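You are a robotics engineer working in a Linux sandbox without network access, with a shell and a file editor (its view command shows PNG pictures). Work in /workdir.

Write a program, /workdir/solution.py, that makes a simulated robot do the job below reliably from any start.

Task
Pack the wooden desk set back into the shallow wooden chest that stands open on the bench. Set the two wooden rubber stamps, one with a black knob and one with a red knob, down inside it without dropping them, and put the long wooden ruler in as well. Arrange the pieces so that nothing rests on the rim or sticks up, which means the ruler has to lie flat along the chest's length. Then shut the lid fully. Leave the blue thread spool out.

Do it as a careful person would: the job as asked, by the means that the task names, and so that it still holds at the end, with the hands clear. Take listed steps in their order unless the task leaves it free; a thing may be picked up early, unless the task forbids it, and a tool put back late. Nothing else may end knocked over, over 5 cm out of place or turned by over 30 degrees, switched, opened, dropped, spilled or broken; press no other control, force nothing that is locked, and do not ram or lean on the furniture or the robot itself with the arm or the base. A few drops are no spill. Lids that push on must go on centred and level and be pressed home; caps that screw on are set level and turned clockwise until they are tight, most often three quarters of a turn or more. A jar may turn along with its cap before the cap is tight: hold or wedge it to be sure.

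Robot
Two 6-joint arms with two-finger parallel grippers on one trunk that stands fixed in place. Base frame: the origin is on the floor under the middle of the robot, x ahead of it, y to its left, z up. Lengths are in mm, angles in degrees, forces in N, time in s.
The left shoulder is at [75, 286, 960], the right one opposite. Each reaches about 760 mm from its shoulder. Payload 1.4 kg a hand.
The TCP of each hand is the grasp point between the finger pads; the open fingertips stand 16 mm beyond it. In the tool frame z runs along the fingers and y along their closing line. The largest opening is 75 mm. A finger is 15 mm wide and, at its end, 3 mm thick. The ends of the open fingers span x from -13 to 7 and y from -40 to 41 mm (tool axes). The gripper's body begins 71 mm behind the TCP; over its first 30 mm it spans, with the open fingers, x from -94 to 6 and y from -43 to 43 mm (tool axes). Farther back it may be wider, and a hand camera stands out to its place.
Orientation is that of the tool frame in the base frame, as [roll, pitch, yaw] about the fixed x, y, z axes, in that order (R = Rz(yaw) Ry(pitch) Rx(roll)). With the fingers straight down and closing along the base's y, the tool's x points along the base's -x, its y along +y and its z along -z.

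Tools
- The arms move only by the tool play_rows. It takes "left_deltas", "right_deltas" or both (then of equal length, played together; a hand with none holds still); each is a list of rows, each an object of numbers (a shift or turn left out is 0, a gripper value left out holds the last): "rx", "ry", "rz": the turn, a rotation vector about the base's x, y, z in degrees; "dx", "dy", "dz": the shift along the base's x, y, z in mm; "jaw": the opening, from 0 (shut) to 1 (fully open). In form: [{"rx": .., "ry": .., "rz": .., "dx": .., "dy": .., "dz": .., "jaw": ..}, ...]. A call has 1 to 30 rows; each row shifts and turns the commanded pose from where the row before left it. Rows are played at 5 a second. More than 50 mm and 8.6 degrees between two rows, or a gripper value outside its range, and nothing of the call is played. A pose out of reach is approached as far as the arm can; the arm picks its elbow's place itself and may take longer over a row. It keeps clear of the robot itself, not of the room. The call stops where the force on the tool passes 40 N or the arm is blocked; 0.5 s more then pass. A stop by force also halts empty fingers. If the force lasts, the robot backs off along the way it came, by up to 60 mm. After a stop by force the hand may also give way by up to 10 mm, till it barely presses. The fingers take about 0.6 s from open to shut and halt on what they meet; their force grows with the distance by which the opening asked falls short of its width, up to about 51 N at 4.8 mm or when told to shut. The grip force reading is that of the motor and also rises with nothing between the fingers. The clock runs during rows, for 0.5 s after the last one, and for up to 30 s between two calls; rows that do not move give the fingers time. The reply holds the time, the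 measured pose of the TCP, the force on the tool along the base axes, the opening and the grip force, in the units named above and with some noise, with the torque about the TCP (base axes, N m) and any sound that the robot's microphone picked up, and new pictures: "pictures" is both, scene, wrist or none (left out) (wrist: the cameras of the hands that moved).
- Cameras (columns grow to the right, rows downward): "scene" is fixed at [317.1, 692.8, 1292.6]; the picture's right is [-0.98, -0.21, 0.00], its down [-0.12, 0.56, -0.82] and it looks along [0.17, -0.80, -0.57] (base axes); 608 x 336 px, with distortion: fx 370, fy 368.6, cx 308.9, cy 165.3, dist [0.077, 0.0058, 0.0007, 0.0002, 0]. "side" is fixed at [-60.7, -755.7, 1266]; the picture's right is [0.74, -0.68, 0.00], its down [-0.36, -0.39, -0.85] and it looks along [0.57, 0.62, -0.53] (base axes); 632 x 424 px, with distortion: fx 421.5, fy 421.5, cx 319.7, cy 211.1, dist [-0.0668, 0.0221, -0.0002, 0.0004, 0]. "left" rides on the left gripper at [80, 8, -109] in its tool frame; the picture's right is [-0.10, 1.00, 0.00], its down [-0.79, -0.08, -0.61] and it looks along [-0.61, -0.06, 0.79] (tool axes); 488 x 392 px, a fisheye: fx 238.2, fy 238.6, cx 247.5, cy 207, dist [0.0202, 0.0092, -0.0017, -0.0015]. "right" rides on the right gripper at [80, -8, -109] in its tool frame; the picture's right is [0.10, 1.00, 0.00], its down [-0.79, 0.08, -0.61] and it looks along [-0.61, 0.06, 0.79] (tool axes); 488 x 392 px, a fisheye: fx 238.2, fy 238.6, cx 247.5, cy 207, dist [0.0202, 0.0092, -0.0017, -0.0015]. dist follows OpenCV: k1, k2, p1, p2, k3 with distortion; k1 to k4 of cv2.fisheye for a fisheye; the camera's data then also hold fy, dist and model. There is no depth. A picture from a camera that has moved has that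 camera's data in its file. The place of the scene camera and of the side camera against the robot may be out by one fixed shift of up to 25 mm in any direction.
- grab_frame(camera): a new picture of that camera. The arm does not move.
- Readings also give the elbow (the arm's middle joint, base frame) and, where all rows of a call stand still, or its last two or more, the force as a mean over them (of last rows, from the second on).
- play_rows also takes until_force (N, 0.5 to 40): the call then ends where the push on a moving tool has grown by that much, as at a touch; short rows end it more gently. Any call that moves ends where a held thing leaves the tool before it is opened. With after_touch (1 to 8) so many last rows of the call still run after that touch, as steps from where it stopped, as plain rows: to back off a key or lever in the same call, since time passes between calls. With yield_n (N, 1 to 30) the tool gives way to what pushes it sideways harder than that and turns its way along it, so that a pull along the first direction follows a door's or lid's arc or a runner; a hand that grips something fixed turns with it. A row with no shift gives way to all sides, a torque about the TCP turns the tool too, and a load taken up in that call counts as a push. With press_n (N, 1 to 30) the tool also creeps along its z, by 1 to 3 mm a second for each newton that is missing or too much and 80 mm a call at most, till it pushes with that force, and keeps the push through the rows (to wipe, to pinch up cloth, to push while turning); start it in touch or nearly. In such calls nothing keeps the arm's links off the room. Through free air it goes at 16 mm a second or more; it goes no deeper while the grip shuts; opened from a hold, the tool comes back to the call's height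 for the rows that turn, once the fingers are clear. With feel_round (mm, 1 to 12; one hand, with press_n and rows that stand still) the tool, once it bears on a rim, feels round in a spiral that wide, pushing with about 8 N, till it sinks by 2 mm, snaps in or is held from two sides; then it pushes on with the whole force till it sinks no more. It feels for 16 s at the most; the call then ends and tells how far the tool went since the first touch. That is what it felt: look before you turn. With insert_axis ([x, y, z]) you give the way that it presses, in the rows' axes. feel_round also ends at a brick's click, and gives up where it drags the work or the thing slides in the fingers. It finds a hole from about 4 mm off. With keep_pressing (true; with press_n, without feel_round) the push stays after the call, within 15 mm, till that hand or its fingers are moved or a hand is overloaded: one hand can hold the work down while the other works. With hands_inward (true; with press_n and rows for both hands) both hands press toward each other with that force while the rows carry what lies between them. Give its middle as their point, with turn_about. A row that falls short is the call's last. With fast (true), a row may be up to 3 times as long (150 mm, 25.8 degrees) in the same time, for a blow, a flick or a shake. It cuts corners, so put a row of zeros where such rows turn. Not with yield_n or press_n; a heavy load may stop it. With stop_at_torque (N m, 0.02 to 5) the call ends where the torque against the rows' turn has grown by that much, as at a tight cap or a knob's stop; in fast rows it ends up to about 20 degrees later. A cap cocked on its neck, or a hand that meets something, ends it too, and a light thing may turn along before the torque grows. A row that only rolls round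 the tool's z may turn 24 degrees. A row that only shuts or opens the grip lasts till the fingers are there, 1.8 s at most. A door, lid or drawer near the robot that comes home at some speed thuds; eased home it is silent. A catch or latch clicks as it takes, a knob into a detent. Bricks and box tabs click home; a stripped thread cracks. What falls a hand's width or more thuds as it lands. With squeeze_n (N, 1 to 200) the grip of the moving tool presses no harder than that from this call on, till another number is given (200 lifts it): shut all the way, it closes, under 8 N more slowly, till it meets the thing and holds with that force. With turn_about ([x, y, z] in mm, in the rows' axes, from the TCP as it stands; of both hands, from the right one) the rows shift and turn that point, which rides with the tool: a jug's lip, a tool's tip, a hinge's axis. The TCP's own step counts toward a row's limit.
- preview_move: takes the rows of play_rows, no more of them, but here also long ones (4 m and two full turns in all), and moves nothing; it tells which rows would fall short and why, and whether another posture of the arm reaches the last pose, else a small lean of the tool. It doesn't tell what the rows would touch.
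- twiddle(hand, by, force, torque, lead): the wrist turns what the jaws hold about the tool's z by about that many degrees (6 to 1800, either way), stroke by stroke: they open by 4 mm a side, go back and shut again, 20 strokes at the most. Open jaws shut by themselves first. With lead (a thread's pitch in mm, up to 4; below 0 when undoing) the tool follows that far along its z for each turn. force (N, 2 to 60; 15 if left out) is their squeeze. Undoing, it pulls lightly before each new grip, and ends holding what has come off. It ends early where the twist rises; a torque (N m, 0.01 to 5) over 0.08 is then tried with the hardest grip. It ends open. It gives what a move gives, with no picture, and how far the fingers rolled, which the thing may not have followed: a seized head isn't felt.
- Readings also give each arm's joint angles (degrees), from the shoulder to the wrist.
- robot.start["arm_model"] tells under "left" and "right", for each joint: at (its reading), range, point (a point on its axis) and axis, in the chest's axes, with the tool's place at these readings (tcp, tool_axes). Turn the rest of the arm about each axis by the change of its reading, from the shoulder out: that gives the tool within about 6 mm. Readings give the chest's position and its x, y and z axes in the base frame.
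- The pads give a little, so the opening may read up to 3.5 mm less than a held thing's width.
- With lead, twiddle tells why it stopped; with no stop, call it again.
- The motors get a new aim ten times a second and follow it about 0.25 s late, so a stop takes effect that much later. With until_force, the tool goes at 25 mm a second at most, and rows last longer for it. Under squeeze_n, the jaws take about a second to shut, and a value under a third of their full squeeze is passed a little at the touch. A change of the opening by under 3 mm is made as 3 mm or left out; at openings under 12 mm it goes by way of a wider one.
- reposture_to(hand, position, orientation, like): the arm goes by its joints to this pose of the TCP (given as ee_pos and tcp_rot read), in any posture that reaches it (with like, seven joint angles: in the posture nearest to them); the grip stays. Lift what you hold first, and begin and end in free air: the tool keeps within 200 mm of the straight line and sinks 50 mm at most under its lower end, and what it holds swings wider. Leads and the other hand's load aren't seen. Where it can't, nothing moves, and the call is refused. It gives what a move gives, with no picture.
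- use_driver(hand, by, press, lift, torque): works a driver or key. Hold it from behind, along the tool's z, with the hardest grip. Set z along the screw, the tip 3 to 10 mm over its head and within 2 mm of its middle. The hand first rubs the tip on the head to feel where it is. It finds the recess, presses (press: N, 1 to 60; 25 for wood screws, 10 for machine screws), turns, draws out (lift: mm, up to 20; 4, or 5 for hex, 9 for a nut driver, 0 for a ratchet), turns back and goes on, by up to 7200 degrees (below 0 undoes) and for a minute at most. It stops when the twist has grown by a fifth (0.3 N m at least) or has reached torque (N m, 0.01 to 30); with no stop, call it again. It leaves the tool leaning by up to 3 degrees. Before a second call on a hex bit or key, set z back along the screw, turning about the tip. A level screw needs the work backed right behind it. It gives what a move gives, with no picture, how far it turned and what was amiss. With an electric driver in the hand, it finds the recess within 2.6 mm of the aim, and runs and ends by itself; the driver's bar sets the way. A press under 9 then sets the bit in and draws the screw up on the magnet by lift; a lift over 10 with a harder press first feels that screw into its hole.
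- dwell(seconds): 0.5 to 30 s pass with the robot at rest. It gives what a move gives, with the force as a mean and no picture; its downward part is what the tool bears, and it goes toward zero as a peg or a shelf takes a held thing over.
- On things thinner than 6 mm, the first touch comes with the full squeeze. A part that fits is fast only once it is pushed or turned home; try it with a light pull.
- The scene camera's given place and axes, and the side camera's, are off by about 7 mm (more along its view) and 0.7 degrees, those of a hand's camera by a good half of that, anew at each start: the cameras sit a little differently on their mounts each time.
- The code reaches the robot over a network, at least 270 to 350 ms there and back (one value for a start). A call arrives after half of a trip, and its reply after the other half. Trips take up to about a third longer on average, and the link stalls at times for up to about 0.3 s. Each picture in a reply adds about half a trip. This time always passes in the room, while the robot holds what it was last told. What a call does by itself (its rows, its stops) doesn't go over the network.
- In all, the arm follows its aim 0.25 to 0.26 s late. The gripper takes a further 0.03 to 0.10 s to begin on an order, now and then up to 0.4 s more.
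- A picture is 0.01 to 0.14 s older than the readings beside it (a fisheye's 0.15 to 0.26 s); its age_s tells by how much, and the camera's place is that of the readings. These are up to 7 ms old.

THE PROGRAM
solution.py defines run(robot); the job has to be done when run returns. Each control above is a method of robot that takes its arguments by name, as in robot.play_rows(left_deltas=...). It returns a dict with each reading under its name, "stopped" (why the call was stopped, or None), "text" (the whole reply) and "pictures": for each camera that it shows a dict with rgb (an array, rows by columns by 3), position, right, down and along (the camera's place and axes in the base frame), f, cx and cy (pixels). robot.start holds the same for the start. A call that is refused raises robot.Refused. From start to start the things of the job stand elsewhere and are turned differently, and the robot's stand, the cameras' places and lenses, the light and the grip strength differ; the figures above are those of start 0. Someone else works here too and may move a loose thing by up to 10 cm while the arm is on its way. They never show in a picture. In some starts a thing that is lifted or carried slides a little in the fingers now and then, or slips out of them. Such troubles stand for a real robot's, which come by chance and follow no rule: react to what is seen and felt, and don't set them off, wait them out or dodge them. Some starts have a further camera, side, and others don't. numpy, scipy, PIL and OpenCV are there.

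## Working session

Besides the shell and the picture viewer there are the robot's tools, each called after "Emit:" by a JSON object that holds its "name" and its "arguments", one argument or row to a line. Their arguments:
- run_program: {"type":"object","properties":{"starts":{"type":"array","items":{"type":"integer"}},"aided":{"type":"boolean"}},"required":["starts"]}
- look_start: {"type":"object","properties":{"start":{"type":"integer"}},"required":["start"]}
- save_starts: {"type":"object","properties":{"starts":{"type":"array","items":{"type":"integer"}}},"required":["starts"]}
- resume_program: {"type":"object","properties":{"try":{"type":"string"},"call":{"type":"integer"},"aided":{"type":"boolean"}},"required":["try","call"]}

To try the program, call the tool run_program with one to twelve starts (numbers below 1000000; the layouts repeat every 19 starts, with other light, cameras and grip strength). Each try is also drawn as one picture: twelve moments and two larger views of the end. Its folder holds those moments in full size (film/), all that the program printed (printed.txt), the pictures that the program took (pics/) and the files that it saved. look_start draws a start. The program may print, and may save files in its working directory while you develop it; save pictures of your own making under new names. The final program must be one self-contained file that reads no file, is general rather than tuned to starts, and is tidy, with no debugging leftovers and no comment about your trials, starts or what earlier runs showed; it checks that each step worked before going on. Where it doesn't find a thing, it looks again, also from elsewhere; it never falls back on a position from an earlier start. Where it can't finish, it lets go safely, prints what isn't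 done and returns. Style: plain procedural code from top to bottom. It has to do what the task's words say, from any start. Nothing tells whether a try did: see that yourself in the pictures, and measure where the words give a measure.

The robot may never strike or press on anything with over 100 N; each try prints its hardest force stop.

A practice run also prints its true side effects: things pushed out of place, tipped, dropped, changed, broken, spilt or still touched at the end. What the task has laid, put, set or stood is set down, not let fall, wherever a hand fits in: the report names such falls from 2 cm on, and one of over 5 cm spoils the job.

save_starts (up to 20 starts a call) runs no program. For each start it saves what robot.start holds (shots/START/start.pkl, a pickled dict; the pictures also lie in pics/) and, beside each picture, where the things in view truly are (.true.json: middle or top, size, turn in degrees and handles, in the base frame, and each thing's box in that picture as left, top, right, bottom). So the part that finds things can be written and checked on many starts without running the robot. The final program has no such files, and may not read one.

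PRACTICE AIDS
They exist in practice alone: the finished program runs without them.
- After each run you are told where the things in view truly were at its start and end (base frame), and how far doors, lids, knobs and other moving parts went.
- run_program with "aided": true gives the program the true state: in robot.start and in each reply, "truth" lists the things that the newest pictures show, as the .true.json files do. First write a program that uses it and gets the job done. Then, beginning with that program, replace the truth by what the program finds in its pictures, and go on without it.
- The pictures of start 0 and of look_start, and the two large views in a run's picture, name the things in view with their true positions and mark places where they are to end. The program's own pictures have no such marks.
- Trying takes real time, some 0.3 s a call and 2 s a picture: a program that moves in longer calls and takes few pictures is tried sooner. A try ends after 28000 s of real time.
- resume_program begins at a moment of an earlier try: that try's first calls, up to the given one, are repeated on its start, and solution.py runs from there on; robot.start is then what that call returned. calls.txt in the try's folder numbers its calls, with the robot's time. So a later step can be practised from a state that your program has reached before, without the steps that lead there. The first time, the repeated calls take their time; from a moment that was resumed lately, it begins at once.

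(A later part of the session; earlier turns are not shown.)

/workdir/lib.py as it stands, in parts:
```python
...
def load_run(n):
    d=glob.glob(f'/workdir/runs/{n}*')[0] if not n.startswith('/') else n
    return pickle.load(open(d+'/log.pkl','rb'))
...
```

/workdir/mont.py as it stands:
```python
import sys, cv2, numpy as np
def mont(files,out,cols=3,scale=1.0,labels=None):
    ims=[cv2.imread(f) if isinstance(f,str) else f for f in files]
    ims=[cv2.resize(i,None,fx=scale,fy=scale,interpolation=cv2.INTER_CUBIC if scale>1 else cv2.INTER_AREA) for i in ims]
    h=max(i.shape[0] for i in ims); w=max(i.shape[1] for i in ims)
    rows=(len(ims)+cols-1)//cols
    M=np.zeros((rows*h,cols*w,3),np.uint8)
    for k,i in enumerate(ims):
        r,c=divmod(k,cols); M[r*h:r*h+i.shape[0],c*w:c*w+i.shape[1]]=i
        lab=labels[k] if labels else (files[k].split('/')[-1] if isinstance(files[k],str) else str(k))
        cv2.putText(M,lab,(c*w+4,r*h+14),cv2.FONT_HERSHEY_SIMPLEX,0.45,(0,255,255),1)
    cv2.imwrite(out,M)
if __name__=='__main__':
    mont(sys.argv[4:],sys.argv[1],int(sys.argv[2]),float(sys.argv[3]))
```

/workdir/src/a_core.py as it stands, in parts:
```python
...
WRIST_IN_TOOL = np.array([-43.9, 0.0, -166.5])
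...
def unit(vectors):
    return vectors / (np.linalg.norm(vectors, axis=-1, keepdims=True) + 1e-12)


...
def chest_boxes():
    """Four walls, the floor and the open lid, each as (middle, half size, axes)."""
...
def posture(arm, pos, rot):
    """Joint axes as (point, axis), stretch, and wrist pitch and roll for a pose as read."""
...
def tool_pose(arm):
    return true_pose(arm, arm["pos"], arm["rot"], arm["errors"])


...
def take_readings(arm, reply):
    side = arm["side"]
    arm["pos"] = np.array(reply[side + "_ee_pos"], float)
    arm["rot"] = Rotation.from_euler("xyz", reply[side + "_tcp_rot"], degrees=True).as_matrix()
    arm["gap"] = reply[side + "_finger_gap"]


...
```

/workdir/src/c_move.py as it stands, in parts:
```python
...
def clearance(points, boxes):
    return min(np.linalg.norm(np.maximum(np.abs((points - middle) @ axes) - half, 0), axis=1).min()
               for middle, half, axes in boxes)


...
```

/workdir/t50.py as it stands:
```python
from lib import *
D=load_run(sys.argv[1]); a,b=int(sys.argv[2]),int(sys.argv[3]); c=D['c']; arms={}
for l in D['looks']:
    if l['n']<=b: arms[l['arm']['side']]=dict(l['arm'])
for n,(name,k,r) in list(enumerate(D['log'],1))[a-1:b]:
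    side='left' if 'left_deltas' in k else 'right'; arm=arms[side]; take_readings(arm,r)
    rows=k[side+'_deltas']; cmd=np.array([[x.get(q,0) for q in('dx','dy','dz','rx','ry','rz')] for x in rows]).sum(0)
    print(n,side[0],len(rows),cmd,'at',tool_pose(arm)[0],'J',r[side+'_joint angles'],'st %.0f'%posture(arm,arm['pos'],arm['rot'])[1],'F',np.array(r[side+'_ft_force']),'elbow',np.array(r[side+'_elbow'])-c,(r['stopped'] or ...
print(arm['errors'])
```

```bash
cd /workdir && cp solution.py sol_dev016.py && cat runs/016_start119/printed.txt | cut -c1-400; python3 t50.py 016_start119 44 62 | cut -c1-260; grep -n "" runs/016_start119/trace.txt | sed -n 1,90p | cut -c1-200
```

```text
Done: the stamps and the ruler are in the chest, and its lid is shut.
t 308.2 calls 171 looks 32 ['[53 97.4] NOTE the right forearm leant on something, up to 21 N', '[54 98.5] NOTE the right forearm leant on something, up to 14 N', '[57 102.2] NOTE the right forearm leant on something, up to 5 N', '[58 103.8] NOTE the right forearm leant on something, up to 10 N', '[59 106.0] NOTE the right forearm leant on something, up to 6 N', '[68 122.8] MOVED ruler [   0. -425.
44 r 1 [-3.1  3.  -0.1  0.2 -0.1  0.3] at [-100.4 -449.5   98. ] J [-22.9, 71.9, 0.0, 124.5, -36.7, 88.6, -0.5] st 293 F [0.7 0.7 1.7] elbow [-131.  -440.8  586.9] 
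45 r 3 [ -2.3   2.  -34.5   0.    0.2  -0. ] at [-105.7 -446.2   62.7] J [-22.8, 80.1, 0.0, 119.6, -39.8, 88.6, -0.4] st 311 F [0.1 0.3 5.1] elbow [-122. -443.  551.] 
46 r 1 [ 3.  -1.4  1.  -0.1  0.1 -0.2] at [-103.1 -447.1   62.6] J [-22.7, 80.0, 0.0, 119.2, -39.4, 88.6, -0.5] st 313 F [-0.1  0.5  0. ] elbow [-122. -443.  551.] 
47 r 1 [0. 0. 0. 0. 0. 0.] at [-103.1 -447.1   62.5] J [-22.7, 80.0, 0.0, 119.2, -39.4, 88.6, -0.4] st 313 F [-0.2 -0.5  1.9] elbow [-122. -443.  551.] 
48 r 1 [0 0 0 0 0 0] at [-102.  -447.3   62.3] J [-22.6, 80.0, 0.0, 118.9, -39.1, 88.6, -0.4] st 314 F [ 0.4 -0.5  1.2] elbow [-122. -443.  551.] 
49 r 2 [0. 0. 0. 0. 0. 0.] at [-102.  -447.2   62.3] J [-22.6, 80.1, 0.0, 118.9, -39.1, 88.6, -0.4] st 314 F [-0.6 -0.3  1.1] elbow [-122. -443.  551.] 
50 r 6 [-0.   0.  40.1 -0.  -0.   0. ] at [-106.5 -444.3   98.5] J [-22.4, 71.7, 0.0, 125.8, -37.3, 88.6, -0.3] st 288 F [ 0.4 -0.3 -3.7] elbow [-130.  -437.9  588. ] 
51 r 4 [-0.   0.  77.6 -0.  -0.   0. ] at [-104.7 -445.9  175.8] J [-22.7, 52.8, 0.0, 135.1, -27.5, 88.6, -0.3] st 253 F [ 1.4  0.9 -3.9] elbow [-168.  -424.1  664.7] 
52 r 15 [158.7 286.9   2.2  -0.   -1.8 103.9] at [  54.3 -162.6  181.5] J [19.7, 68.6, 0.0, 79.4, 22.0, 71.4, -59.7] st 434 F [-8.1 -2.5  3.6] elbow [-129.8 -245.1  601.1] 
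53 r 4 [ -0.3   3.2 -78.9   0.   -0.    1. ] at [  55.  -152.8  107.3] J [20.7, 82.9, 0.0, 68.5, 18.9, 71.0, -60.5] st 458 F [-8.8 -2.   6. ] elbow [-115.9 -235.1  538.2] 
54 r 1 [-1.3 -6.7 -4.6 -0.2 -0.2 -0.9] at [  57.  -159.4  101.5] J [20.0, 83.5, 0.0, 69.0, 17.2, 71.4, -60.6] st 458 F [ 1.   0.7 -0.1] elbow [-115.1 -238.1  534.9] 
55 r 1 [0. 0. 0. 0. 0. 0.] at [  57.  -159.5  101.2] J [20.0, 83.6, 0.0, 69.0, 17.1, 71.4, -60.6] st 457 F [-1.1 -0.3  1.9] elbow [-115.1 -238.1  534.9] 
56 r 2 [ -2.5  -0.5 -16.5   0.1   0.7  -0.2] at [  51.5 -163.6   82.4] J [19.7, 86.8, 0.0, 67.2, 16.5, 71.3, -60.5] st 461 F [-3.  -1.5  2.7] elbow [-112.9 -239.   520.3] 
57 r 1 [ 3.   3.5  2.4  0.3 -0.1  0.1] at [  53.  -161.6   83.2] J [19.7, 87.2, 0.0, 65.8, 17.6, 70.9, -60.6] st 464 F [-7.3 -2.2  4.6] elbow [-113.2 -239.2  518. ] 
58 r 4 [  0.    0.  -12.5   0.   -0.    0. ] at [  54.1 -160.9   72.1] J [19.8, 89.6, 0.0, 63.2, 17.7, 70.9, -60.6] st 469 F [-8.7 -3.1  7.2] elbow [-113.1 -239.1  506.9] 
59 r 4 [0 0 0 0 0 0] at [  53.7 -160.8   72.1] J [19.8, 89.6, 0.0, 63.3, 17.7, 70.9, -60.6] st 469 F [-4.7 -1.2  2.6] elbow [-113.1 -239.1  506.9] 
60 r 6 [ -0.3  -0.1 103.1   0.   -0.    0. ] at [  53.4 -161.1  163.9] J [19.7, 71.8, 0.0, 77.5, 21.1, 70.9, -60.4] st 438 F [ 5.6  1.7 -5.5] elbow [-125.1 -244.   588. ] 
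61 r 1 [0. 0. 0. 0. 0. 0.] at [  53.4 -161.2  163.8] J [19.7, 71.8, 0.0, 77.5, 21.1, 70.9, -60.4] st 438 F [ 4.4  2.7 -3.2] elbow [-125.1 -244.   588. ] 
62 r 2 [0 0 0 0 0 0] at [  51.3 -161.7  163.7] J [19.8, 71.8, 0.0, 77.6, 21.6, 70.9, -60.4] st 438 F [ 1.3  0.1 -2.2] elbow [-124.9 -243.   587.9] 
[   0.8    0.1    0.9   -0.9    1.5    0.3 -435.7  -37.1 -451.4   -7.9    0.2    5.1    0.1   -0.3    0.1]
1:[0 0] find_fingertips left 0.00/0.00 -> True 
2:[0 0] find_chest left 0.00/0.00 -> None 
3:[0 0] find_fingertips right 0.00/0.00 -> True 
4:[0 0] find_chest right 0.00/0.00 -> None 
5:[1 2.1]     go [-166.7 -371.5  520.7] True calls 1 err [ 2.3  0.9 -0.3] [ 0.1 -0.3 -0.2]
6:[2 4.8]     go [-60. 120. 330.] True calls 1 err [ 0.7 -0.8  5.7] [ 0.1 -0.6  0.1]
7:[2 4.8]     go [-60. 120. 330.] True calls 0 err [ 0.7 -0.8  5.7] [ 0.1 -0.6  0.1]
8:[3 5.8]   look#0 left [-54.5 132.7 343.2] q 0.79 inn [ 4.8 13.5  7.6] gap 75.1 bl(-100,-325,0 y-90 t0) re(-100,-445,0 y-90 t0) ru(0,-425,0 y-90 t0) lid 92.0
9:[4 8.3]     go [-60. 200. 250.] True calls 1 err [ 1.5 -0.8 -1.8] [ 0.7  0.2 -0.1]
10:[4 8.3]     go [-60. 200. 250.] True calls 0 err [ 1.5 -0.8 -1.8] [ 0.7  0.2 -0.1]
11:[5 9.3]   look#1 left [-54.4 200.4 247.8] q 0.66 inn [ 4.1  1.2 -0.4] gap 75.1 bl(-100,-325,0 y-90 t0) re(-100,-445,0 y-90 t0) ru(0,-425,0 y-90 t0) lid 92.0
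12:[6 11.8]     go [-50. 150. 220.] True calls 1 err [-0.8 -0.2 -0.5] [-0.7 -0.6 -0.7]
13:[6 11.8]     go [-50. 150. 220.] True calls 0 err [-0.8 -0.2 -0.5] [-0.7 -0.6 -0.7]
14:[7 12.8]   look#2 left [-50.5 150.5 218.4] q 0.64 inn [ 0.3  0.7 -1.1] gap 75.1 bl(-100,-325,0 y-90 t0) re(-100,-445,0 y-90 t0) ru(0,-425,0 y-90 t0) lid 92.0
15:[8 15.9]     go [-157.3  301.7  528.3] True calls 1 err [-1.9  1.2 -6.8] [-0.1  1.3  0.3]
16:[9 18.8]     go [ -60. -120.  330.] True calls 1 err [-3.1 -1.5  2.8] [-0.2  0.2 -0. ]
17:[9 18.8]     go [ -60. -120.  330.] True calls 0 err [-3.1 -1.5  2.8] [-0.2  0.2 -0. ]
18:[10 19.8]   look#3 right [ -56.1 -123.8  337. ] q 0.75 inn [ 6.9 -2.3  4.2] gap 75.1 bl(-100,-325,0 y-90 t0) re(-100,-445,0 y-90 t0) ru(0,-425,0 y-90 t0) lid 92.0
19:[11 22.2]     go [ -60. -200.  250.] True calls 1 err [5.4 3.1 2.6] [ 0.  -0.8 -0.1]
20:[11 22.2]     go [ -60. -200.  250.] True calls 0 err [5.4 3.1 2.6] [ 0.  -0.8 -0.1]
21:[12 23.3]   look#4 right [ -53.4 -196.5  253.5] q 0.68 inn [1.2 0.4 0.9] gap 75.1 bl(-100,-325,0 y-90 t0) re(-100,-445,0 y-90 t0) ru(0,-425,0 y-90 t0) lid 92.0
22:[13 25.9]     go [ -50. -150.  220.] True calls 1 err [-0.3 -2.1 -1.2] [1.1 0.3 0.6]
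23:[13 25.9]     go [ -50. -150.  220.] True calls 0 err [-0.3 -2.1 -1.2] [1.1 0.3 0.6]
24:[14 27.0]   look#5 right [ -50.7 -152.4  218.7] q 0.66 inn [-0.4 -0.2 -0.1] gap 75.1 bl(-100,-325,0 y-90 t0) re(-100,-445,0 y-90 t0) ru(0,-425,0 y-90 t0) lid 92.0
25:[15 29.9]     go [ -60. -400.  210.] True calls 1 err [-1.4  0.7 -2.6] [-0.2  0.1  0.1]
26:[15 29.9]     go [ -60. -400.  210.] True calls 0 err [-1.4  0.7 -2.6] [-0.2  0.1  0.1]
27:[16 30.9]   look#6 right [ -57.7 -396.   208. ] q 0.82 inn [3.8 3.4 0.6] gap 75.1 bl(-100,-325,0 y-90 t0) re(-100,-445,0 y-90 t0) ru(0,-425,0 y-90 t0) lid 92.0
28:[16 30.9] find_stamp right 0.74/0.54 black None -> [-100.2 -329.9    1. ] 
29:[16 30.9] find_stamp right 0.82/0.60 red None -> [-100.7 -449.1    1.4] 
30:[16 30.9] find_ruler right 1.49/0.60 None -> [  -0. -431.    0.   90.] 
31:[16 30.9] plan_stamp   black -> (right,R,[ 55.  -70.   13.5],R) 
32:[18 36.5]     go [-100.2 -329.9  175. ] True calls 1 err [0.1 0.1 0.9] [ 0.1 -0.1 -0.1]
33:[19 37.7]     go [-100.2 -329.9  151. ] True calls 1 err [-0.5 -0.1  0.2] [-0.1  0.4 -0.1]
34:[20 38.8]   look#7 right [-100.5 -329.9  151.7] q 0.80 inn [0.2 0.2 0.5] gap 56.1 bl(-100,-325,0 y-90 t0) re(-100,-445,0 y-90 t0) ru(0,-425,0 y-90 t0) lid 92.0
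35:[20 38.8] find_stamp right 0.68/0.57 black [-100.2 -329.9    1. ] -> [-101.9 -327.3    2.2] 
36:[20 38.8]     go [-101.9 -327.3  151.7] True calls 0 err [ 1.4 -2.6  0. ] [ 0.1  0.4 -0. ]
37:[21 40.9]     go [-101.9 -327.3   97.2] True calls 1 err [-0.1  0.2 -0.7] [-0.1  0.1  0.3]
38:[22 41.9]   look#8 right [-101.9 -327.    96. ] q 0.76 inn [ 0.1  0.1 -0.5] gap 56.1 bl(-100,-325,0 y-90 t0) re(-100,-445,0 y-90 t0) ru(0,-425,0 y-90 t0) lid 92.0
39:[22 41.9] find_stamp right 0.64/0.63 black [-101.9 -327.3    2.2] -> [-103.2 -326.9    2.1] 
40:[22 41.9]     go [-103.2 -326.9   96. ] True calls 0 err [ 1.3 -0.1  0. ] [-0.1  0.2  0.3]
41:[23 43.9]     go [-103.2 -326.9   62.1] True calls 1 err [-0.6  0.3  1.1] [ 0.1 -0.   0.1]
42:[24 44.9]   look#9 right [-103.2 -326.6   62.8] q 0.67 inn [ 0.7  0.1 -0.4] gap 56.1 bl(-100,-325,0 y-90 t0) re(-100,-445,0 y-90 t0) ru(0,-425,0 y-90 t0) lid 92.0
43:[24 44.9] find_stamp right 0.76/0.68 black [-103.2 -326.9    2.1] -> [-103.7 -326.9    2.4] 
44:[24 44.9]     go [-103.7 -326.9   62.4] True calls 0 err [0.5 0.3 0.4] [ 0.1 -0.1  0. ]
45:[26 48.8] pick_stamp right  black R -> True at [-101.8 -326.8   61.9] gap 27.9
46:[29 55.1]     go [ 55. -70. 175.] True calls 1 err [ 2.6 -2.7  6. ] [ 0.4 -0.7 -0.2]
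47:[30 56.8]     go [ 55. -70. 103.] True calls 1 err [-0.5  0.8 -0.9] [-0.4  0.4  0.1]
48:[31 57.8]   look#10 right [ 53.7 -70.5 101.4] q 0.76 inn [-0.8 -1.4 -0.8] gap 27.9 bl(53,-73,37 y-74 t2) re(-100,-445,0 y-90 t0) ru(0,-425,0 y-90 t0) lid 92.0
49:[32 59.5]     go [ 55. -70.  85.] True calls 1 err [-1.3 -0.4 -0. ] [-0.2  0.2  0. ]
50:[33 61.1] lower right 73.0 -> None at [ 58.1 -68.4  76.3] gap 27.9
51:[33 61.1] carry  right [ 55. -70.  73.] R ((0,0,30),(0,0,12)) -> None 
52:[36 66.7]   look#11 right [ 52.1 -73.1 158.7] q 0.79 inn [-0.9 -0.3 -0.8] gap 55.8 bl(54,-73,12 y-75 t0) re(-100,-445,0 y-90 t0) ru(0,-425,0 y-90 t0) lid 92.0
53:[36 66.7] find_stamp right 0.56/0.49 black [ 55.  -70.   13.5] -> [ 52.5 -71.1  15.2] 
54:[36 66.7] plan_stamp   red -> (right,R,[  55.  -160.    13.5],R) 
55:[39 73.6]     go [-100.7 -449.1  175. ] True calls 1 err [-1.3  4.   3.8] [-0.  0. -0.]
56:[40 75.0]     go [-100.7 -449.1  151.4] True calls 1 err [ 1.1 -0.1  4.7] [-0.1  0.1 -0.1]
57:[41 76.0]   look#12 right [ -98.8 -448.8  155.9] q 0.70 inn [ 0.7  0.4 -0.2] gap 55.8 bl(54,-73,12 y-75 t0) re(-100,-445,0 y-90 t0) ru(0,-425,0 y-90 t0) lid 92.0
58:[41 76.0] find_stamp right 0.51/0.66 red [-100.7 -449.1    1.4] -> [ -99.7 -449.4    1.9] 
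59:[41 76.0]     go [ -99.7 -449.4  155.9] True calls 0 err [0.9 0.6 0. ] [-0.1  0.1 -0.2]
60:[42 78.2]     go [ -99.7 -449.4   96.9] True calls 1 err [ 0.8 -1.8  0.1] [-0.2  0.1 -0.3]
61:[43 79.2]   look#13 right [ -98.6 -450.8   97. ] q 0.69 inn [0.3 0.4 0.1] gap 55.8 bl(54,-73,12 y-75 t0) re(-100,-445,0 y-90 t0) ru(0,-425,0 y-90 t0) lid 92.0
62:[43 79.2] find_stamp right 0.62/0.70 red [ -99.7 -449.4    1.9] -> [-101.8 -447.8    3.1] 
63:[44 80.7]     go [-101.8 -447.8   97. ] True calls 1 err [ 2.3 -2.   0.3] [-0.  -0.2  0. ]
64:[46 83.2]     go [-101.8 -447.8   63.1] True calls 2 err [-0.4  0.5 -1.1] [ 0.1 -0.2  0.3]
65:[47 84.2]   look#14 right [-102.1 -447.2   61.9] q 0.69 inn [ 0.   0.1 -0. ] gap 55.8 bl(54,-73,12 y-75 t0) re(-100,-445,0 y-90 t0) ru(0,-425,0 y-90 t0) lid 92.0
66:[47 84.2] find_stamp right 0.73/0.73 red [-101.8 -447.8    3.1] -> [-100.6 -446.8    2.5] 
67:[47 84.2]     go [-100.6 -446.8   62.5] True calls 0 err [-1.6 -0.4 -0.6] [ 0.1 -0.2  0.3]
68:[49 88.2] pick_stamp right  red R -> True at [-101.  -447.3   61.7] gap 27.9
69:[52 95.7]     go [  55. -160.  175.] True calls 1 err [ 0.5 -3.1  6.4] [-0.  0. -1.]
70:[53 97.4] NOTE the right forearm leant on something, up to 21 N
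71:[54 98.5] NOTE the right forearm leant on something, up to 14 N
72:[54 98.5]     go [  55.  -160.   102.7] True calls 2 err [ 3.3  0.2 -1.3] [ 0.1 -0.5  0.3]
73:[55 99.5]   look#15 right [  57.5 -159.5  101.2] q 0.63 inn [-0.8  0.4 -0.2] gap 27.9 bl(57,-73,12 y-74 t0) re(58,-157,41 y14 t1) ru(0,-425,0 y-90 t0) lid 92.0 CHEST [ 3. -1.] -89.0
74:[57 102.2] NOTE the right forearm leant on something, up to 5 N
75:[57 102.2]     go [  55.  -160.    84.7] True calls 2 err [-1.5 -1.6 -1.5] [-0.   0.4 -0.1]
76:[58 103.8] NOTE the right forearm leant on something, up to 10 N
77:[58 103.8] lower right 72.7 -> None at [  54.6 -160.9   72.1] gap 27.9
78:[58 103.8] carry  right [  55.  -160.    72.7] R ((0,0,30),(0,0,12)) -> None 
79:[59 106.0] NOTE the right forearm leant on something, up to 6 N
80:[61 109.1]   look#16 right [  53.4 -161.2  163.8] q 0.65 inn [-0.4 -0.1 -0.1] gap 56.1 bl(58,-74,12 y-74 t0) re(55,-159,12 y14 t0) ru(0,-425,0 y-90 t0) lid 92.0 CHEST [ 4. -2.] -89.0
81:[61 109.1] find_stamp right 0.69/0.62 red [  55.  -160.    13.5] -> [  53.6 -159.8   15.4] 
82:[61 109.1] plan_ruler right  -> ([  -0. -431.    0.   90.],(40,5),-48,0) at [  53.4 -161.2  163.8] gap 56.1
83:[64 116.0]     go [  -0.  -472.4  175. ] True calls 1 err [-1.4  1.8  1.9] [ 0.5  0.2 -0.6]
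84:[66 118.9]     go [  -0.  -472.4   85.9] True calls 2 err [-0.4 -0.   0.8] [-0.  -0.2  0.3]
85:[67 119.9]   look#17 right [  -0.4 -472.5   86.7] q 0.00 inn [0. 0. 0.] gap 53.0 bl(58,-74,12 y-74 t0) re(55,-159,12 y14 t0) ru(0,-425,0 y-90 t0) lid 92.0 CHEST [ 4. -2.] -89.0
86:[67 119.9] find_ruler right 1.32/0.00 [  -0. -431.    0.   90.] -> [  -2.  -431.     0.    90.3] 
87:[68 122.8] MOVED ruler [   0. -425.] [  62. -416.] -91.0
88:[73 128.0]     go [  -1.8 -472.4   29.9] True calls 6 err [-1.9  0.6 -1.9] [-0.   0.   0.1]
89:[74 129.1]   look#18 right [  -3.7 -471.9   27.9] q 0.00 inn [ 0.  -0.1 -0.1] gap 53.0 bl(58,-74,12 y-74 t0) re(55,-159,12 y14 t0) ru(62,-416,0 y-91 t0) lid 92.0 CHEST [ 4. -2.] -89.0
90:[74 129.1] find_ruler right 0.61/0.00 [  -2.  -431.     0.    90.3] -> [  56.1 -612.8    0.    88.3] 
```

```bash
cd /workdir && cat > solution.py <<'EOF'
def run(robot):
    for c in ("scene","side"):
        try: robot.grab_frame(camera=c)
        except Exception as e: print(e)
EOF
```

```text
(no output)
```

Emit:
{"name": "resume_program", "arguments": {
  "try": "016_start119",
  "call": 58,
  "aided": true
}}

```text
start 119: the program ran to its end; ended at 105 s after 2 calls; force stops 0; side effects: stamp donate is still touched; chest lid is still touched; picture: runs/017_start119/film.png
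truly, at the start (base frame, mm): rubber stamp middle [340.0, -290.0, 492.0], turned -90.0 degrees; silverware chest top [440.0, 35.0, 468.0], turned -90.0 degrees; rubber stamp middle [340.0, -410.0, 492.0], turned -90.0 degrees; ruler middle [440.0, -390.0, 456.0], turned -90.0 degrees; silverware chest lid middle [593.0, 35.0, 681.0], turned to 92.0 degrees (shut 0.0, open 92.0)
truly, at the end (base frame, mm): rubber stamp middle [498.0, -39.0, 504.0], turned -74.0 degrees; silverware chest top [444.0, 33.0, 468.0], turned -89.0 degrees; rubber stamp middle [495.0, -124.0, 505.0], turned 14.0 degrees; ruler middle [440.0, -390.0, 456.0], turned -90.0 degrees; silverware chest lid middle [597.0, 35.0, 681.0], turned to 92.0 degrees (shut 0.0, open 92.0); wooden bench middle [492.0, -235.0, 431.0], turned -90.0 degrees; silverware chest middle [444.0, 33.0, 499.0], turned -89.0 degrees; thread spool middle [340.0, -530.0, 477.0], turned -90.0 degrees
truly, parts that move: silverware chest lid turns from 0 (shut) to 92 (open) degrees: 92 at the start, 92 to 92 on the way, 92 at the end
```

```bash
cd /workdir && ls runs/017_start119/pics; python3 -c "
import cv2,glob
fs=sorted(glob.glob('runs/017_start119/pics/*.png'))
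print(fs)
ims=[cv2.imread(f) for f in fs if 'scene' in f or 'side' in f][-2:]
import numpy as np
ims=[cv2.resize(i,None,fx=2,fy=2,interpolation=cv2.INTER_CUBIC) for i in ims]
w=max(i.shape[1] for i in ims)
cv2.imwrite('v/m.png',np.vstack([np.pad(i,((0,0),(0,w-i.shape[1]),(0,0))) for i in ims]))
"
```

```text
076_scene.json
076_scene.png
077_side.json
077_side.png
['runs/017_start119/pics/076_scene.png', 'runs/017_start119/pics/077_side.png']
```

View /workdir/v/m.png

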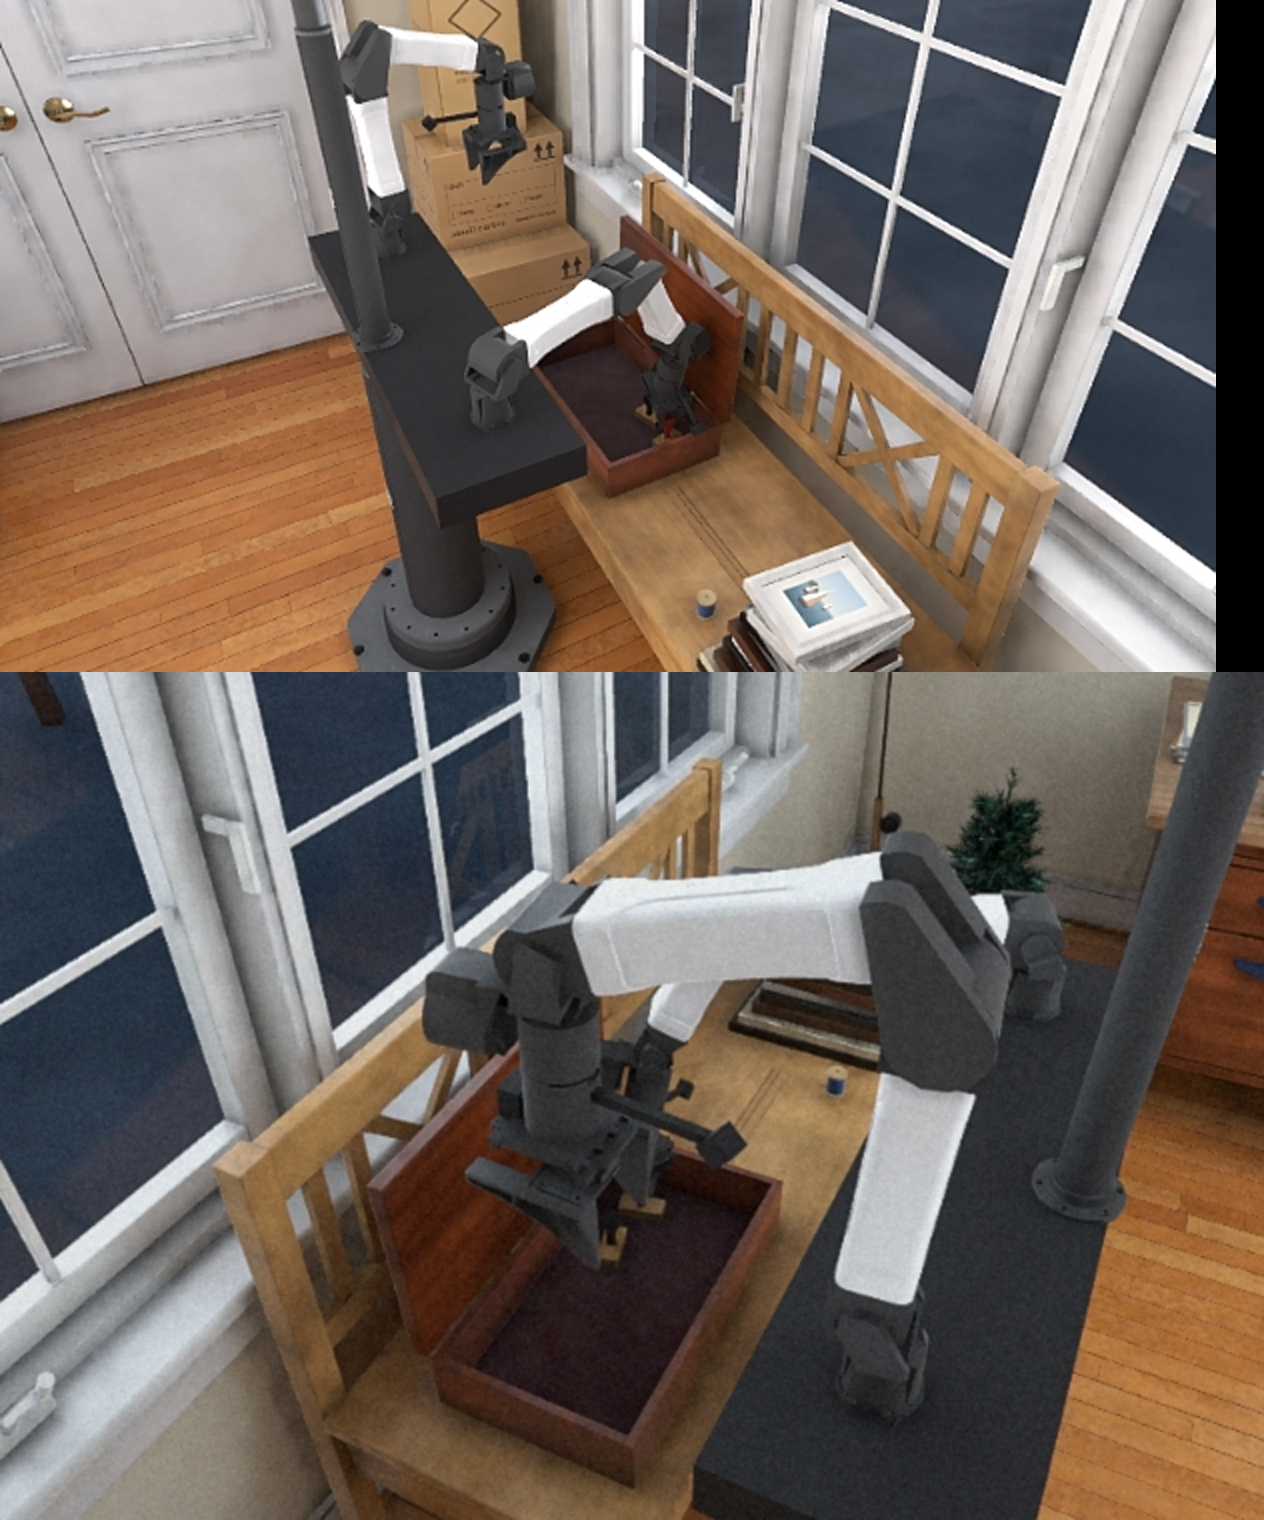

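```bash
cd /workdir && cat > t51.py <<'EOF'
from lib import *
# distance of wrist point and outward motor from the lid, for all calls near the lid, with contact notes
rows=[]
for run in sorted(glob.glob('/workdir/runs/01[346]_*')):
    D=load_run(run); looks=D['looks']
    for n,(name,k,r) in enumerate(D['log'],1):
        side='left' if 'left_deltas' in k else 'right'
        L=[l for l in looks if l['arm']['side']==side and l['n']<=n+3]
        if not L or n<15: continue
        arm=dict(L[-1]['arm']); take_readings(arm,r)
        if not(20<arm['gap']<60): continue
        pos,rot=tool_pose(arm)
        if pos[2]>260 or abs(pos[1])>260 or pos[0]<0: continue
        axes=posture(arm,arm['pos'],arm['rot'])[0]
        M=rot@arm['rot'].T
        w=pos+rot@WRIST_IN_TOOL; a5=M@axes[4][1]
        out=a5*np.sign(a5@unit((arm['pos']-arm['base'])*[1,1,0]))
        lid=[chest_boxes()[-1]]
        d=[clearance((w+l*out)[None],lid) for l in(0,40,60,80)]
        rows.append((d[2],run[-8:],n,side[0],'leant' in r['text'],pos,w,out*100,np.array(d)))
rows.sort(key=lambda x:x[0])
for x in rows[:45]: print(*x[1:])
EOF
python3 t51.py
```

```text
start126 38 r True [  62.5 -156.3   90.2] [  57.6 -174.2  261.4] [88.8 41.7 19.3] [86.3 51.  33.4 15.8]
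start118 57 r True [  57.8 -155.8   73.1] [  55.1 -195.5  240.6] [90.4 36.5 22.1] [88.  52.2 34.3 16.3]
start126 37 r True [  57.9 -157.8   95.6] [  56.5 -173.7  267. ] [89.1 42.  17. ] [87.6 52.2 34.5 16.8]
start118 56 r True [  57.3 -155.6   73.2] [  54.6 -195.3  240.7] [90.4 36.6 22.1] [88.5 52.7 34.8 16.9]
start119 58 r True [  54.1 -160.9   72.1] [  53.1 -176.4  243.6] [92.5 34.3 16.2] [90.2 53.4 35.  16.6]
start119 59 r True [  53.7 -160.8   72.1] [  52.7 -176.   243.6] [92.5 34.4 16.1] [90.5 53.7 35.4 17. ]
start119 54 r True [  57.5 -159.4  101.5] [  53.7 -174.7  273. ] [92.2 34.6 17.7] [90.5 53.9 35.6 17.3]
start119 57 r True [  53.5 -161.6   83.2] [  52.7 -177.   254.7] [92.5 34.3 16.1] [90.9 54.2 35.8 17.4]
start126 41 r False [  55.3 -157.3   74.4] [  54.5 -172.6  245.9] [89.1 42.2 16.8] [88.9 53.5 35.8 18.1]
start119 53 r True [  55.5 -152.8  107.3] [  53.9 -168.4  278.8] [91.9 35.8 16.7] [90.6 54.1 35.9 17.6]
start119 55 r False [  57.5 -159.5  101.2] [  53.4 -174.8  272.7] [92.1 34.6 17.8] [90.8 54.2 35.9 17.7]
start126 40 r False [  55.3 -158.6   74. ] [  54.1 -174.2  245.5] [89.2 41.9 17. ] [89.2 53.8 36.1 18.4]
start126 39 r False [  56.2 -158.6   83. ] [  54.4 -174.7  254.4] [89.1 42.  17.4] [89.2 53.8 36.2 18.5]
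start126 30 r True [  58.3 -151.6  108.5] [  55.6 -168.6  279.8] [88.4 43.1 18.3] [88.9 53.8 36.3 18.8]
start118 55 r True [  55.7 -157.9   85.5] [  53.4 -197.9  253. ] [90.5 36.4 21.9] [90.2 54.3 36.4 18.4]
start126 32 r False [  53.5 -165.7   97.6] [  54.3 -180.5  269.2] [89.7 41.4 15.6] [89.8 54.2 36.4 18.6]
start126 31 r True [  58.8 -154.7  104.2] [  55.2 -172.   275.4] [88.6 42.5 18.6] [89.1 54.  36.4 18.8]
start118 52 r True [  58.1 -165.   182.4] [  55.7 -204.4  350. ] [91.1 35.1 21.6] [91.3 55.2 37.1 19.9]
start126 36 r False [  51.3 -160.9  100.4] [  53.3 -175.1  272. ] [89.4 42.2 15. ] [90.9 55.4 37.6 19.9]
start126 35 r False [  51.7 -160.7  100. ] [  53.1 -175.2  271.6] [89.4 42.2 15.3] [91.1 55.6 37.8 20.1]
start118 53 r True [  52.8 -159.4  106.3] [  52.3 -198.2  274.1] [90.8 36.5 20.5] [92. 56. 38. 20.]
start118 54 r False [  52.8 -159.4  106.4] [  52.3 -198.2  274.2] [90.8 36.5 20.5] [92. 56. 38. 20.]
start126 29 r True [  52.9 -164.9  180.7] [  55.4 -178.6  352.4] [89.7 41.7 14.6] [91.6 56.  38.2 20.5]
start119 56 r False [  51.9 -163.5   82.4] [  50.2 -178.2  253.9] [92.5 34.2 16.5] [93.4 56.7 38.3 20. ]
start126 34 r False [  48.9 -164.    97.5] [  51.7 -178.1  269.1] [89.7 41.9 14.4] [92.4 56.8 38.9 21.1]
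start119 61 r False [  53.4 -161.2  163.8] [  52.1 -177.   335.3] [92.5 34.2 16.5] [94.4 57.6 39.3 20.9]
start119 60 r False [  53.4 -161.1  163.9] [  52.1 -176.9  335.4] [92.5 34.2 16.5] [94.4 57.6 39.3 20.9]
start119 63 r False [  53.  -160.5  175.4] [  52.2 -176.   346.9] [92.5 34.4 16.2] [94.6 57.9 39.5 21.1]
start119 62 r False [  51.3 -161.7  163.7] [  51.5 -176.7  335.3] [92.6 34.3 15.6] [95.  58.2 39.8 21.4]
start118 58 r False [  54.8 -157.   163.4] [  52.7 -196.5  331. ] [90.5 36.6 21.8] [93.6 57.7 39.8 21.9]
start118 59 r False [  54.5 -157.4  163.1] [  52.6 -196.9  330.7] [90.5 36.5 21.6] [93.7 57.8 39.8 21.9]
start119 52 r False [  54.7 -162.6  181.5] [  52.1 -177.5  353. ] [92.4 34.2 17.3] [95.  58.3 40.  22.2]
start118 61 r False [  55.1 -156.6  176.5] [  52.7 -196.6  344. ] [90.4 36.5 22. ] [94.1 58.2 40.3 22.4]
start126 33 r False [  48.3 -165.4   95.2] [  50.2 -179.5  266.8] [89.6 41.7 15. ] [93.8 58.2 40.4 22.6]
start118 60 r False [  52.7 -158.7  162.7] [  51.6 -198.1  330.3] [90.7 36.4 21.1] [94.6 58.7 40.7 22.7]
start126 43 r False [  51.7 -160.6  162.2] [  51.7 -175.6  333.7] [89.3 42.  16.2] [94.7 59.2 41.5 23.7]
start126 42 r False [  51.7 -160.6  162.4] [  51.7 -175.6  333.9] [89.3 42.  16.2] [94.7 59.2 41.5 23.7]
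start126 44 r False [  51.6 -160.7  162.3] [  51.6 -175.7  333.8] [89.3 42.  16.2] [94.8 59.3 41.6 23.8]
start126 45 r False [  51.  -159.   174.9] [  51.1 -173.8  346.4] [89.2 42.3 16.1] [95.7 60.3 42.6 24.9]
start115 215 l False [ 23.4  61.9 216.8] [ 50.2  58.8 386.9] [ 98.6 -13.7  10. ] [100.6  65.   49.6  38.4]
start115 216 l False [ 25.9  61.7 218.6] [ 51.6  58.7 388.8] [ 98.5 -13.6  10.7] [99.7 64.8 50.1 40. ]
start106 163 l False [ 23.7  59.3 218.3] [ 49.   55.7 388.6] [ 98.2 -15.3  10.8] [102.2  67.1  52.1  41.2]
start106 164 l False [ 24.3  59.3 219. ] [ 49.6  55.7 389.3] [ 98.2 -15.3  10.8] [101.8  66.9  52.1  41.5]
start111 63 r False [  57.9 -157.3   70.2] [  41.1 -215.2  231.5] [83.9 36.1 40.8] [101.7  68.8  52.3  35.8]
start112 190 l False [ 23.3  62.8 218.9] [ 48.6  60.3 389.2] [ 98.7 -12.   10.9] [102.7  67.6  52.6  41.8]
```

```bash
cd /workdir && grep -n "" runs/016_start125/trace.txt | sed -n '/plan_ruler/,$p' | head -70 | cut -c1-220
```

```text
103:[96 168.1] plan_ruler right  -> ([ -40. -402.    0.   82.],(100,25),-24,30) at [-262.3 -522.5  530.1] gap 56.2
104:[98 173.1]     go [-257.1  145.4  526.6] True calls 1 err [ 0.1 -1.9  3.9] [-0.3  0.3 -0.2]
105:[100 178.1]     go [ -10.5 -431.8  175. ] True calls 1 err [-0.6 -1.5  5.6] [0.4 0.4 0.4]
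106:[101 179.9]     go [ -10.5 -431.8   86.6] True calls 1 err [-0.1  2.2 -0.7] [-0.1 -0.3 -0.2]
107:[102 180.9]   look#22 right [  -9.3 -429.    86. ] q 0.79 inn [1.3 0.6 0.1] gap 75.1 bl(66,-71,12 y-75 t0) re(59,69,12 y-76 t0) ru(0,-425,0 y-90 t0) lid 92.0
108:[102 180.9] find_ruler right 1.38/0.00 [  -2.  -431.8    0.    90. ] -> [  -5.  -431.8    0.    90.3] 
109:[103 184.0] MOVED ruler [   0. -425.] [  88. -460.] -91.0
110:[103 184.0]     go [ -13.5 -431.9   30.6] True calls 1 err [0.9 1.1 1. ] [-0.1 -0.3 -0.4]
111:[104 185.0]   look#23 right [ -12.5 -430.8   31.7] q 0.00 inn [ 0.1 -0.   0.1] gap 75.1 bl(66,-71,12 y-75 t0) re(59,69,12 y-76 t0) ru(88,-460,0 y-91 t0) lid 92.0
112:[104 185.0] find_ruler right 0.01/0.00 [  -5.  -431.8    0.    90.3] -> None 
113:[104 185.0] hover_over_ruler right   -> False at [ -12.5 -430.8   31.7] gap 75.1
114:[104 185.0] drag_ruler right  [ -40. -402.    0.   82.] -> None at [ -12.5 -430.8   31.7] gap 75.1
115:[107 190.8]   look#24 right [ -12.5 -432.4  167.1] q 0.80 inn [ 0.7  0.5 -0. ] gap 75.1 bl(66,-71,12 y-75 t0) re(59,69,12 y-76 t0) ru(88,-460,0 y-91 t0) lid 92.0
116:[107 190.8] find_ruler right 1.15/0.00 [  -5.  -431.8    0.    90.3] -> [  83.6 -466.9    0.    89.3] 
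117:[107 190.8] plan_ruler right  -> ([ -40. -402.    0.   82.],(100,25),-24,30) at [ -12.5 -432.4  167.1] gap 75.1
118:[109 195.2]     go [  72.5 -466.7  175. ] True calls 1 err [-1.5  4.3  8.1] [ 0.3  0.3 -0.1]
119:[110 197.0]     go [  72.5 -466.7   84.5] True calls 1 err [ 4.6 -2.3  2.2] [ 0.1 -0.   0.2]
120:[111 198.0]   look#25 right [  77.3 -468.4   86.9] q 0.63 inn [0.2 0.7 0.1] gap 75.1 bl(66,-71,12 y-75 t0) re(59,69,12 y-76 t0) ru(88,-460,0 y-91 t0) lid 92.0
121:[111 198.0] find_ruler right 1.04/0.00 [  83.6 -466.9    0.    89.3] -> [  83.  -466.9    0.    89. ] 
122:[113 202.7] STOP in row 1 (right hand): the arm was blocked; the commanded pose is now the measured bl(66,-71,12 y-75 t0) re(59,69,12 y-76 t0) ru(88,-460,0 y-91 t0) lid 92.0
123:[113 202.7]     go [  71.9 -466.7   28.5] False calls 2 err [11.2 -0.5  9.4] [-0.  -2.1 -0.1]
124:[114 203.7]   look#26 right [  79.4 -467.7   34.8] q 0.45 inn [-3.7 -0.5 -3.2] gap 75.1 bl(66,-71,12 y-75 t0) re(59,69,12 y-76 t0) ru(88,-460,0 y-91 t0) lid 92.0
125:[114 203.7] find_ruler right 0.21/0.00 [  83.  -466.9    0.    89. ] -> None 
126:[114 203.7] hover_over_ruler right   -> False at [  79.4 -467.7   34.8] gap 75.1
127:[114 203.7] drag_ruler right  [ -40. -402.    0.   82.] -> None at [  79.4 -467.7   34.8] gap 75.1
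128:[116 209.1] STOP in row 7 (right hand): the arm was blocked; the commanded pose is now the measured bl(66,-71,12 y-75 t0) re(59,69,12 y-76 t0) ru(88,-460,0 y-91 t0) lid 92.0
129:[117 210.1]   look#27 right [  90.5 -467.1  194.4] q 0.05 inn [-1.9  0.  -1.5] gap 75.1 bl(66,-71,12 y-75 t0) re(59,69,12 y-76 t0) ru(88,-460,0 y-91 t0) lid 92.0
130:[117 210.1] find_ruler right 0.00/0.00 [  83.  -466.9    0.    89. ] -> None 
131:[118 213.7]     go [ -60. -400.  210.] True calls 1 err [-1.7 -1.8 -6.9] [-0.5  1.  -0.4]
132:[118 213.7]     go [ -60. -400.  210.] True calls 0 err [-1.7 -1.8 -6.9] [-0.5  1.  -0.4]
133:[119 214.7]   look#28 right [ -61.1 -401.5  203.4] q 0.73 inn [0.6 0.3 0.3] gap 75.1 bl(66,-71,12 y-75 t0) re(59,69,12 y-76 t0) ru(88,-460,0 y-91 t0) lid 92.0
134:[119 214.7] find_ruler right 0.83/0.00 None -> [  87.  -464.5    0.    89.7] 
135:[119 214.7] plan_ruler right  -> ([ -40. -402.    0.   82.],(100,25),-24,30) at [ -61.1 -401.5  203.4] gap 75.1
136:[121 220.0]     go [  75.9 -464.4  175. ] True calls 1 err [-4.6  5.5  3.3] [-0.2  0.3  1.1]
137:[122 221.8]     go [  75.9 -464.4   84.5] True calls 1 err [ 4.6 -1.1  2.3] [ 0.1 -0.1 -0.3]
138:[123 222.8]   look#29 right [  81.7 -465.2   87.6] q 0.62 inn [1.2 0.3 0.8] gap 75.1 bl(66,-71,12 y-75 t0) re(59,69,12 y-76 t0) ru(88,-460,0 y-91 t0) lid 92.0
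139:[123 222.8] find_ruler right 1.10/0.00 [  87.  -464.5    0.    89.7] -> [  83.  -465.5    0.    89. ] 
140:[129 231.2]     go [  71.9 -465.3   28.5] True calls 6 err [-2.2 -0.3 -1.2] [-0.   0.2  0. ]
141:[130 232.2]   look#30 right [  72.7 -466.3   29.6] q 0.45 inn [ 3.  -0.6  2.2] gap 75.1 bl(66,-71,12 y-75 t0) re(59,69,12 y-76 t0) ru(88,-460,0 y-91 t0) lid 92.0
142:[130 232.2] find_ruler right 0.00/0.00 [  83.  -465.5    0.    89. ] -> None 
143:[130 232.2] hover_over_ruler right   -> False at [  72.7 -466.3   29.6] gap 75.1
144:[130 232.2] drag_ruler right  [ -40. -402.    0.   82.] -> None at [  72.7 -466.3   29.6] gap 75.1
145:[132 237.7] STOP in row 8 (right hand): the arm was blocked; the commanded pose is now the measured bl(66,-71,12 y-75 t0) re(59,69,12 y-76 t0) ru(88,-460,0 y-91 t0) lid 92.0
146:[133 238.7]   look#31 right [  69.  -466.8  174.4] q 0.04 inn [ 0.3 -0.1  0.4] gap 75.1 bl(66,-71,12 y-75 t0) re(59,69,12 y-76 t0) ru(88,-460,0 y-91 t0) lid 92.0
147:[133 238.7] find_ruler right 0.11/0.00 [  83.  -465.5    0.    89. ] -> None 
148:[134 242.0]     go [ -60. -400.  210.] True calls 1 err [-0.3 -3.  -2.3] [-0.3  0.3 -0.3]
149:[134 242.0]     go [ -60. -400.  210.] True calls 0 err [-0.3 -3.  -2.3] [-0.3  0.3 -0.3]
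150:[135 243.0]   look#32 right [ -60.3 -402.9  207.5] q 0.73 inn [ 0.   0.1 -0.2] gap 75.1 bl(66,-71,12 y-75 t0) re(59,69,12 y-76 t0) ru(88,-460,0 y-91 t0) lid 92.0
151:[135 243.0] find_ruler right 0.86/0.00 None -> [  87.  -463.4    0.    89.7] 
152:[135 243.0] plan_ruler right  -> ([ -40. -402.    0.   82.],(100,25),-24,30) at [ -60.3 -402.9  207.5] gap 75.1
153:[137 248.1]     go [  75.9 -463.4  175. ] True calls 1 err [0.6 3.9 8.5] [-0.2  0.2  0.9]
154:[139 250.9]     go [  75.9 -463.4   84.5] True calls 2 err [ 2.8 -0.5  1.4] [ 0.1 -0.8 -0.2]
155:[140 251.9]   look#33 right [  77.2 -463.8   84.8] q 0.63 inn [-1.5 -0.  -1.1] gap 75.1 bl(66,-71,12 y-75 t0) re(59,69,12 y-76 t0) ru(88,-460,0 y-91 t0) lid 92.0
156:[140 251.9] find_ruler right 1.01/0.00 [  87.  -463.4    0.    89.7] -> [  81.9 -466.5    0.    89. ] 
157:[146 261.0]     go [  70.8 -466.3   28.5] True calls 6 err [ 2.4 -0.1  2.2] [-0.  -0.5  0. ]
158:[147 262.0]   look#34 right [  73.4 -466.4   30.8] q 0.45 inn [0.1 0.  0.1] gap 75.1 bl(66,-71,12 y-75 t0) re(59,69,12 y-76 t0) ru(88,-460,0 y-91 t0) lid 92.0
159:[147 262.0] find_ruler right 0.01/0.00 [  81.9 -466.5    0.    89. ] -> None 
160:[147 262.0] hover_over_ruler right   -> False at [  73.4 -466.4   30.8] gap 75.1
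161:[147 262.0] drag_ruler right  [ -40. -402.    0.   82.] -> None at [  73.4 -466.4   30.8] gap 75.1
162:[149 267.6] STOP in row 8 (right hand): the arm was blocked; the commanded pose is now the measured bl(66,-71,12 y-75 t0) re(59,69,12 y-76 t0) ru(88,-460,0 y-91 t0) lid 92.0
163:[150 268.8]   look#35 right [  69.4 -465.7  174.3] q 0.07 inn [-4.1 -0.2 -2.4] gap 75.1 bl(66,-71,12 y-75 t0) re(59,69,12 y-76 t0) ru(88,-460,0 y-91 t0) lid 92.0
164:[150 268.8] find_ruler right 0.11/0.00 [  81.9 -466.5    0.    89. ] -> None 
165:[151 272.0]     go [ -60. -400.  210.] True calls 1 err [ 5.  -2.2 -1.9] [-0.4 -0.  -0.7]
166:[151 272.0]     go [ -60. -400.  210.] True calls 0 err [ 5.  -2.2 -1.9] [-0.4 -0.  -0.7]
167:[152 273.0]   look#36 right [ -54.7 -401.8  208.4] q 0.73 inn [0.3 0.4 0.3] gap 75.1 bl(66,-71,12 y-75 t0) re(59,69,12 y-76 t0) ru(88,-460,0 y-91 t0) lid 92.0
168:[152 273.0] find_ruler right 0.89/0.00 None -> [  88.  -463.4    0.    89.7] 
169:[152 273.0] plan_ruler right  -> ([ -40. -402.    0.   82.],(100,25),-24,30) at [ -54.7 -401.8  208.4] gap 75.1
170:[154 278.0]     go [  76.9 -463.4  175. ] True calls 1 err [1.2 3.6 9.5] [-0.2 -0.3  1.3]
171:[156 281.0]     go [  76.9 -463.4   84.5] True calls 2 err [-3.6 -0.2 -3.1] [ 0.1 -0.  -0.2]
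172:[157 282.1]   look#37 right [  73.2 -463.5   81.6] q 0.64 inn [-0.1  0.1  0.1] gap 75.1 bl(66,-71,12 y-75 t0) re(59,69,12 y-76 t0) ru(88,-460,0 y-91 t0) lid 92.0
```

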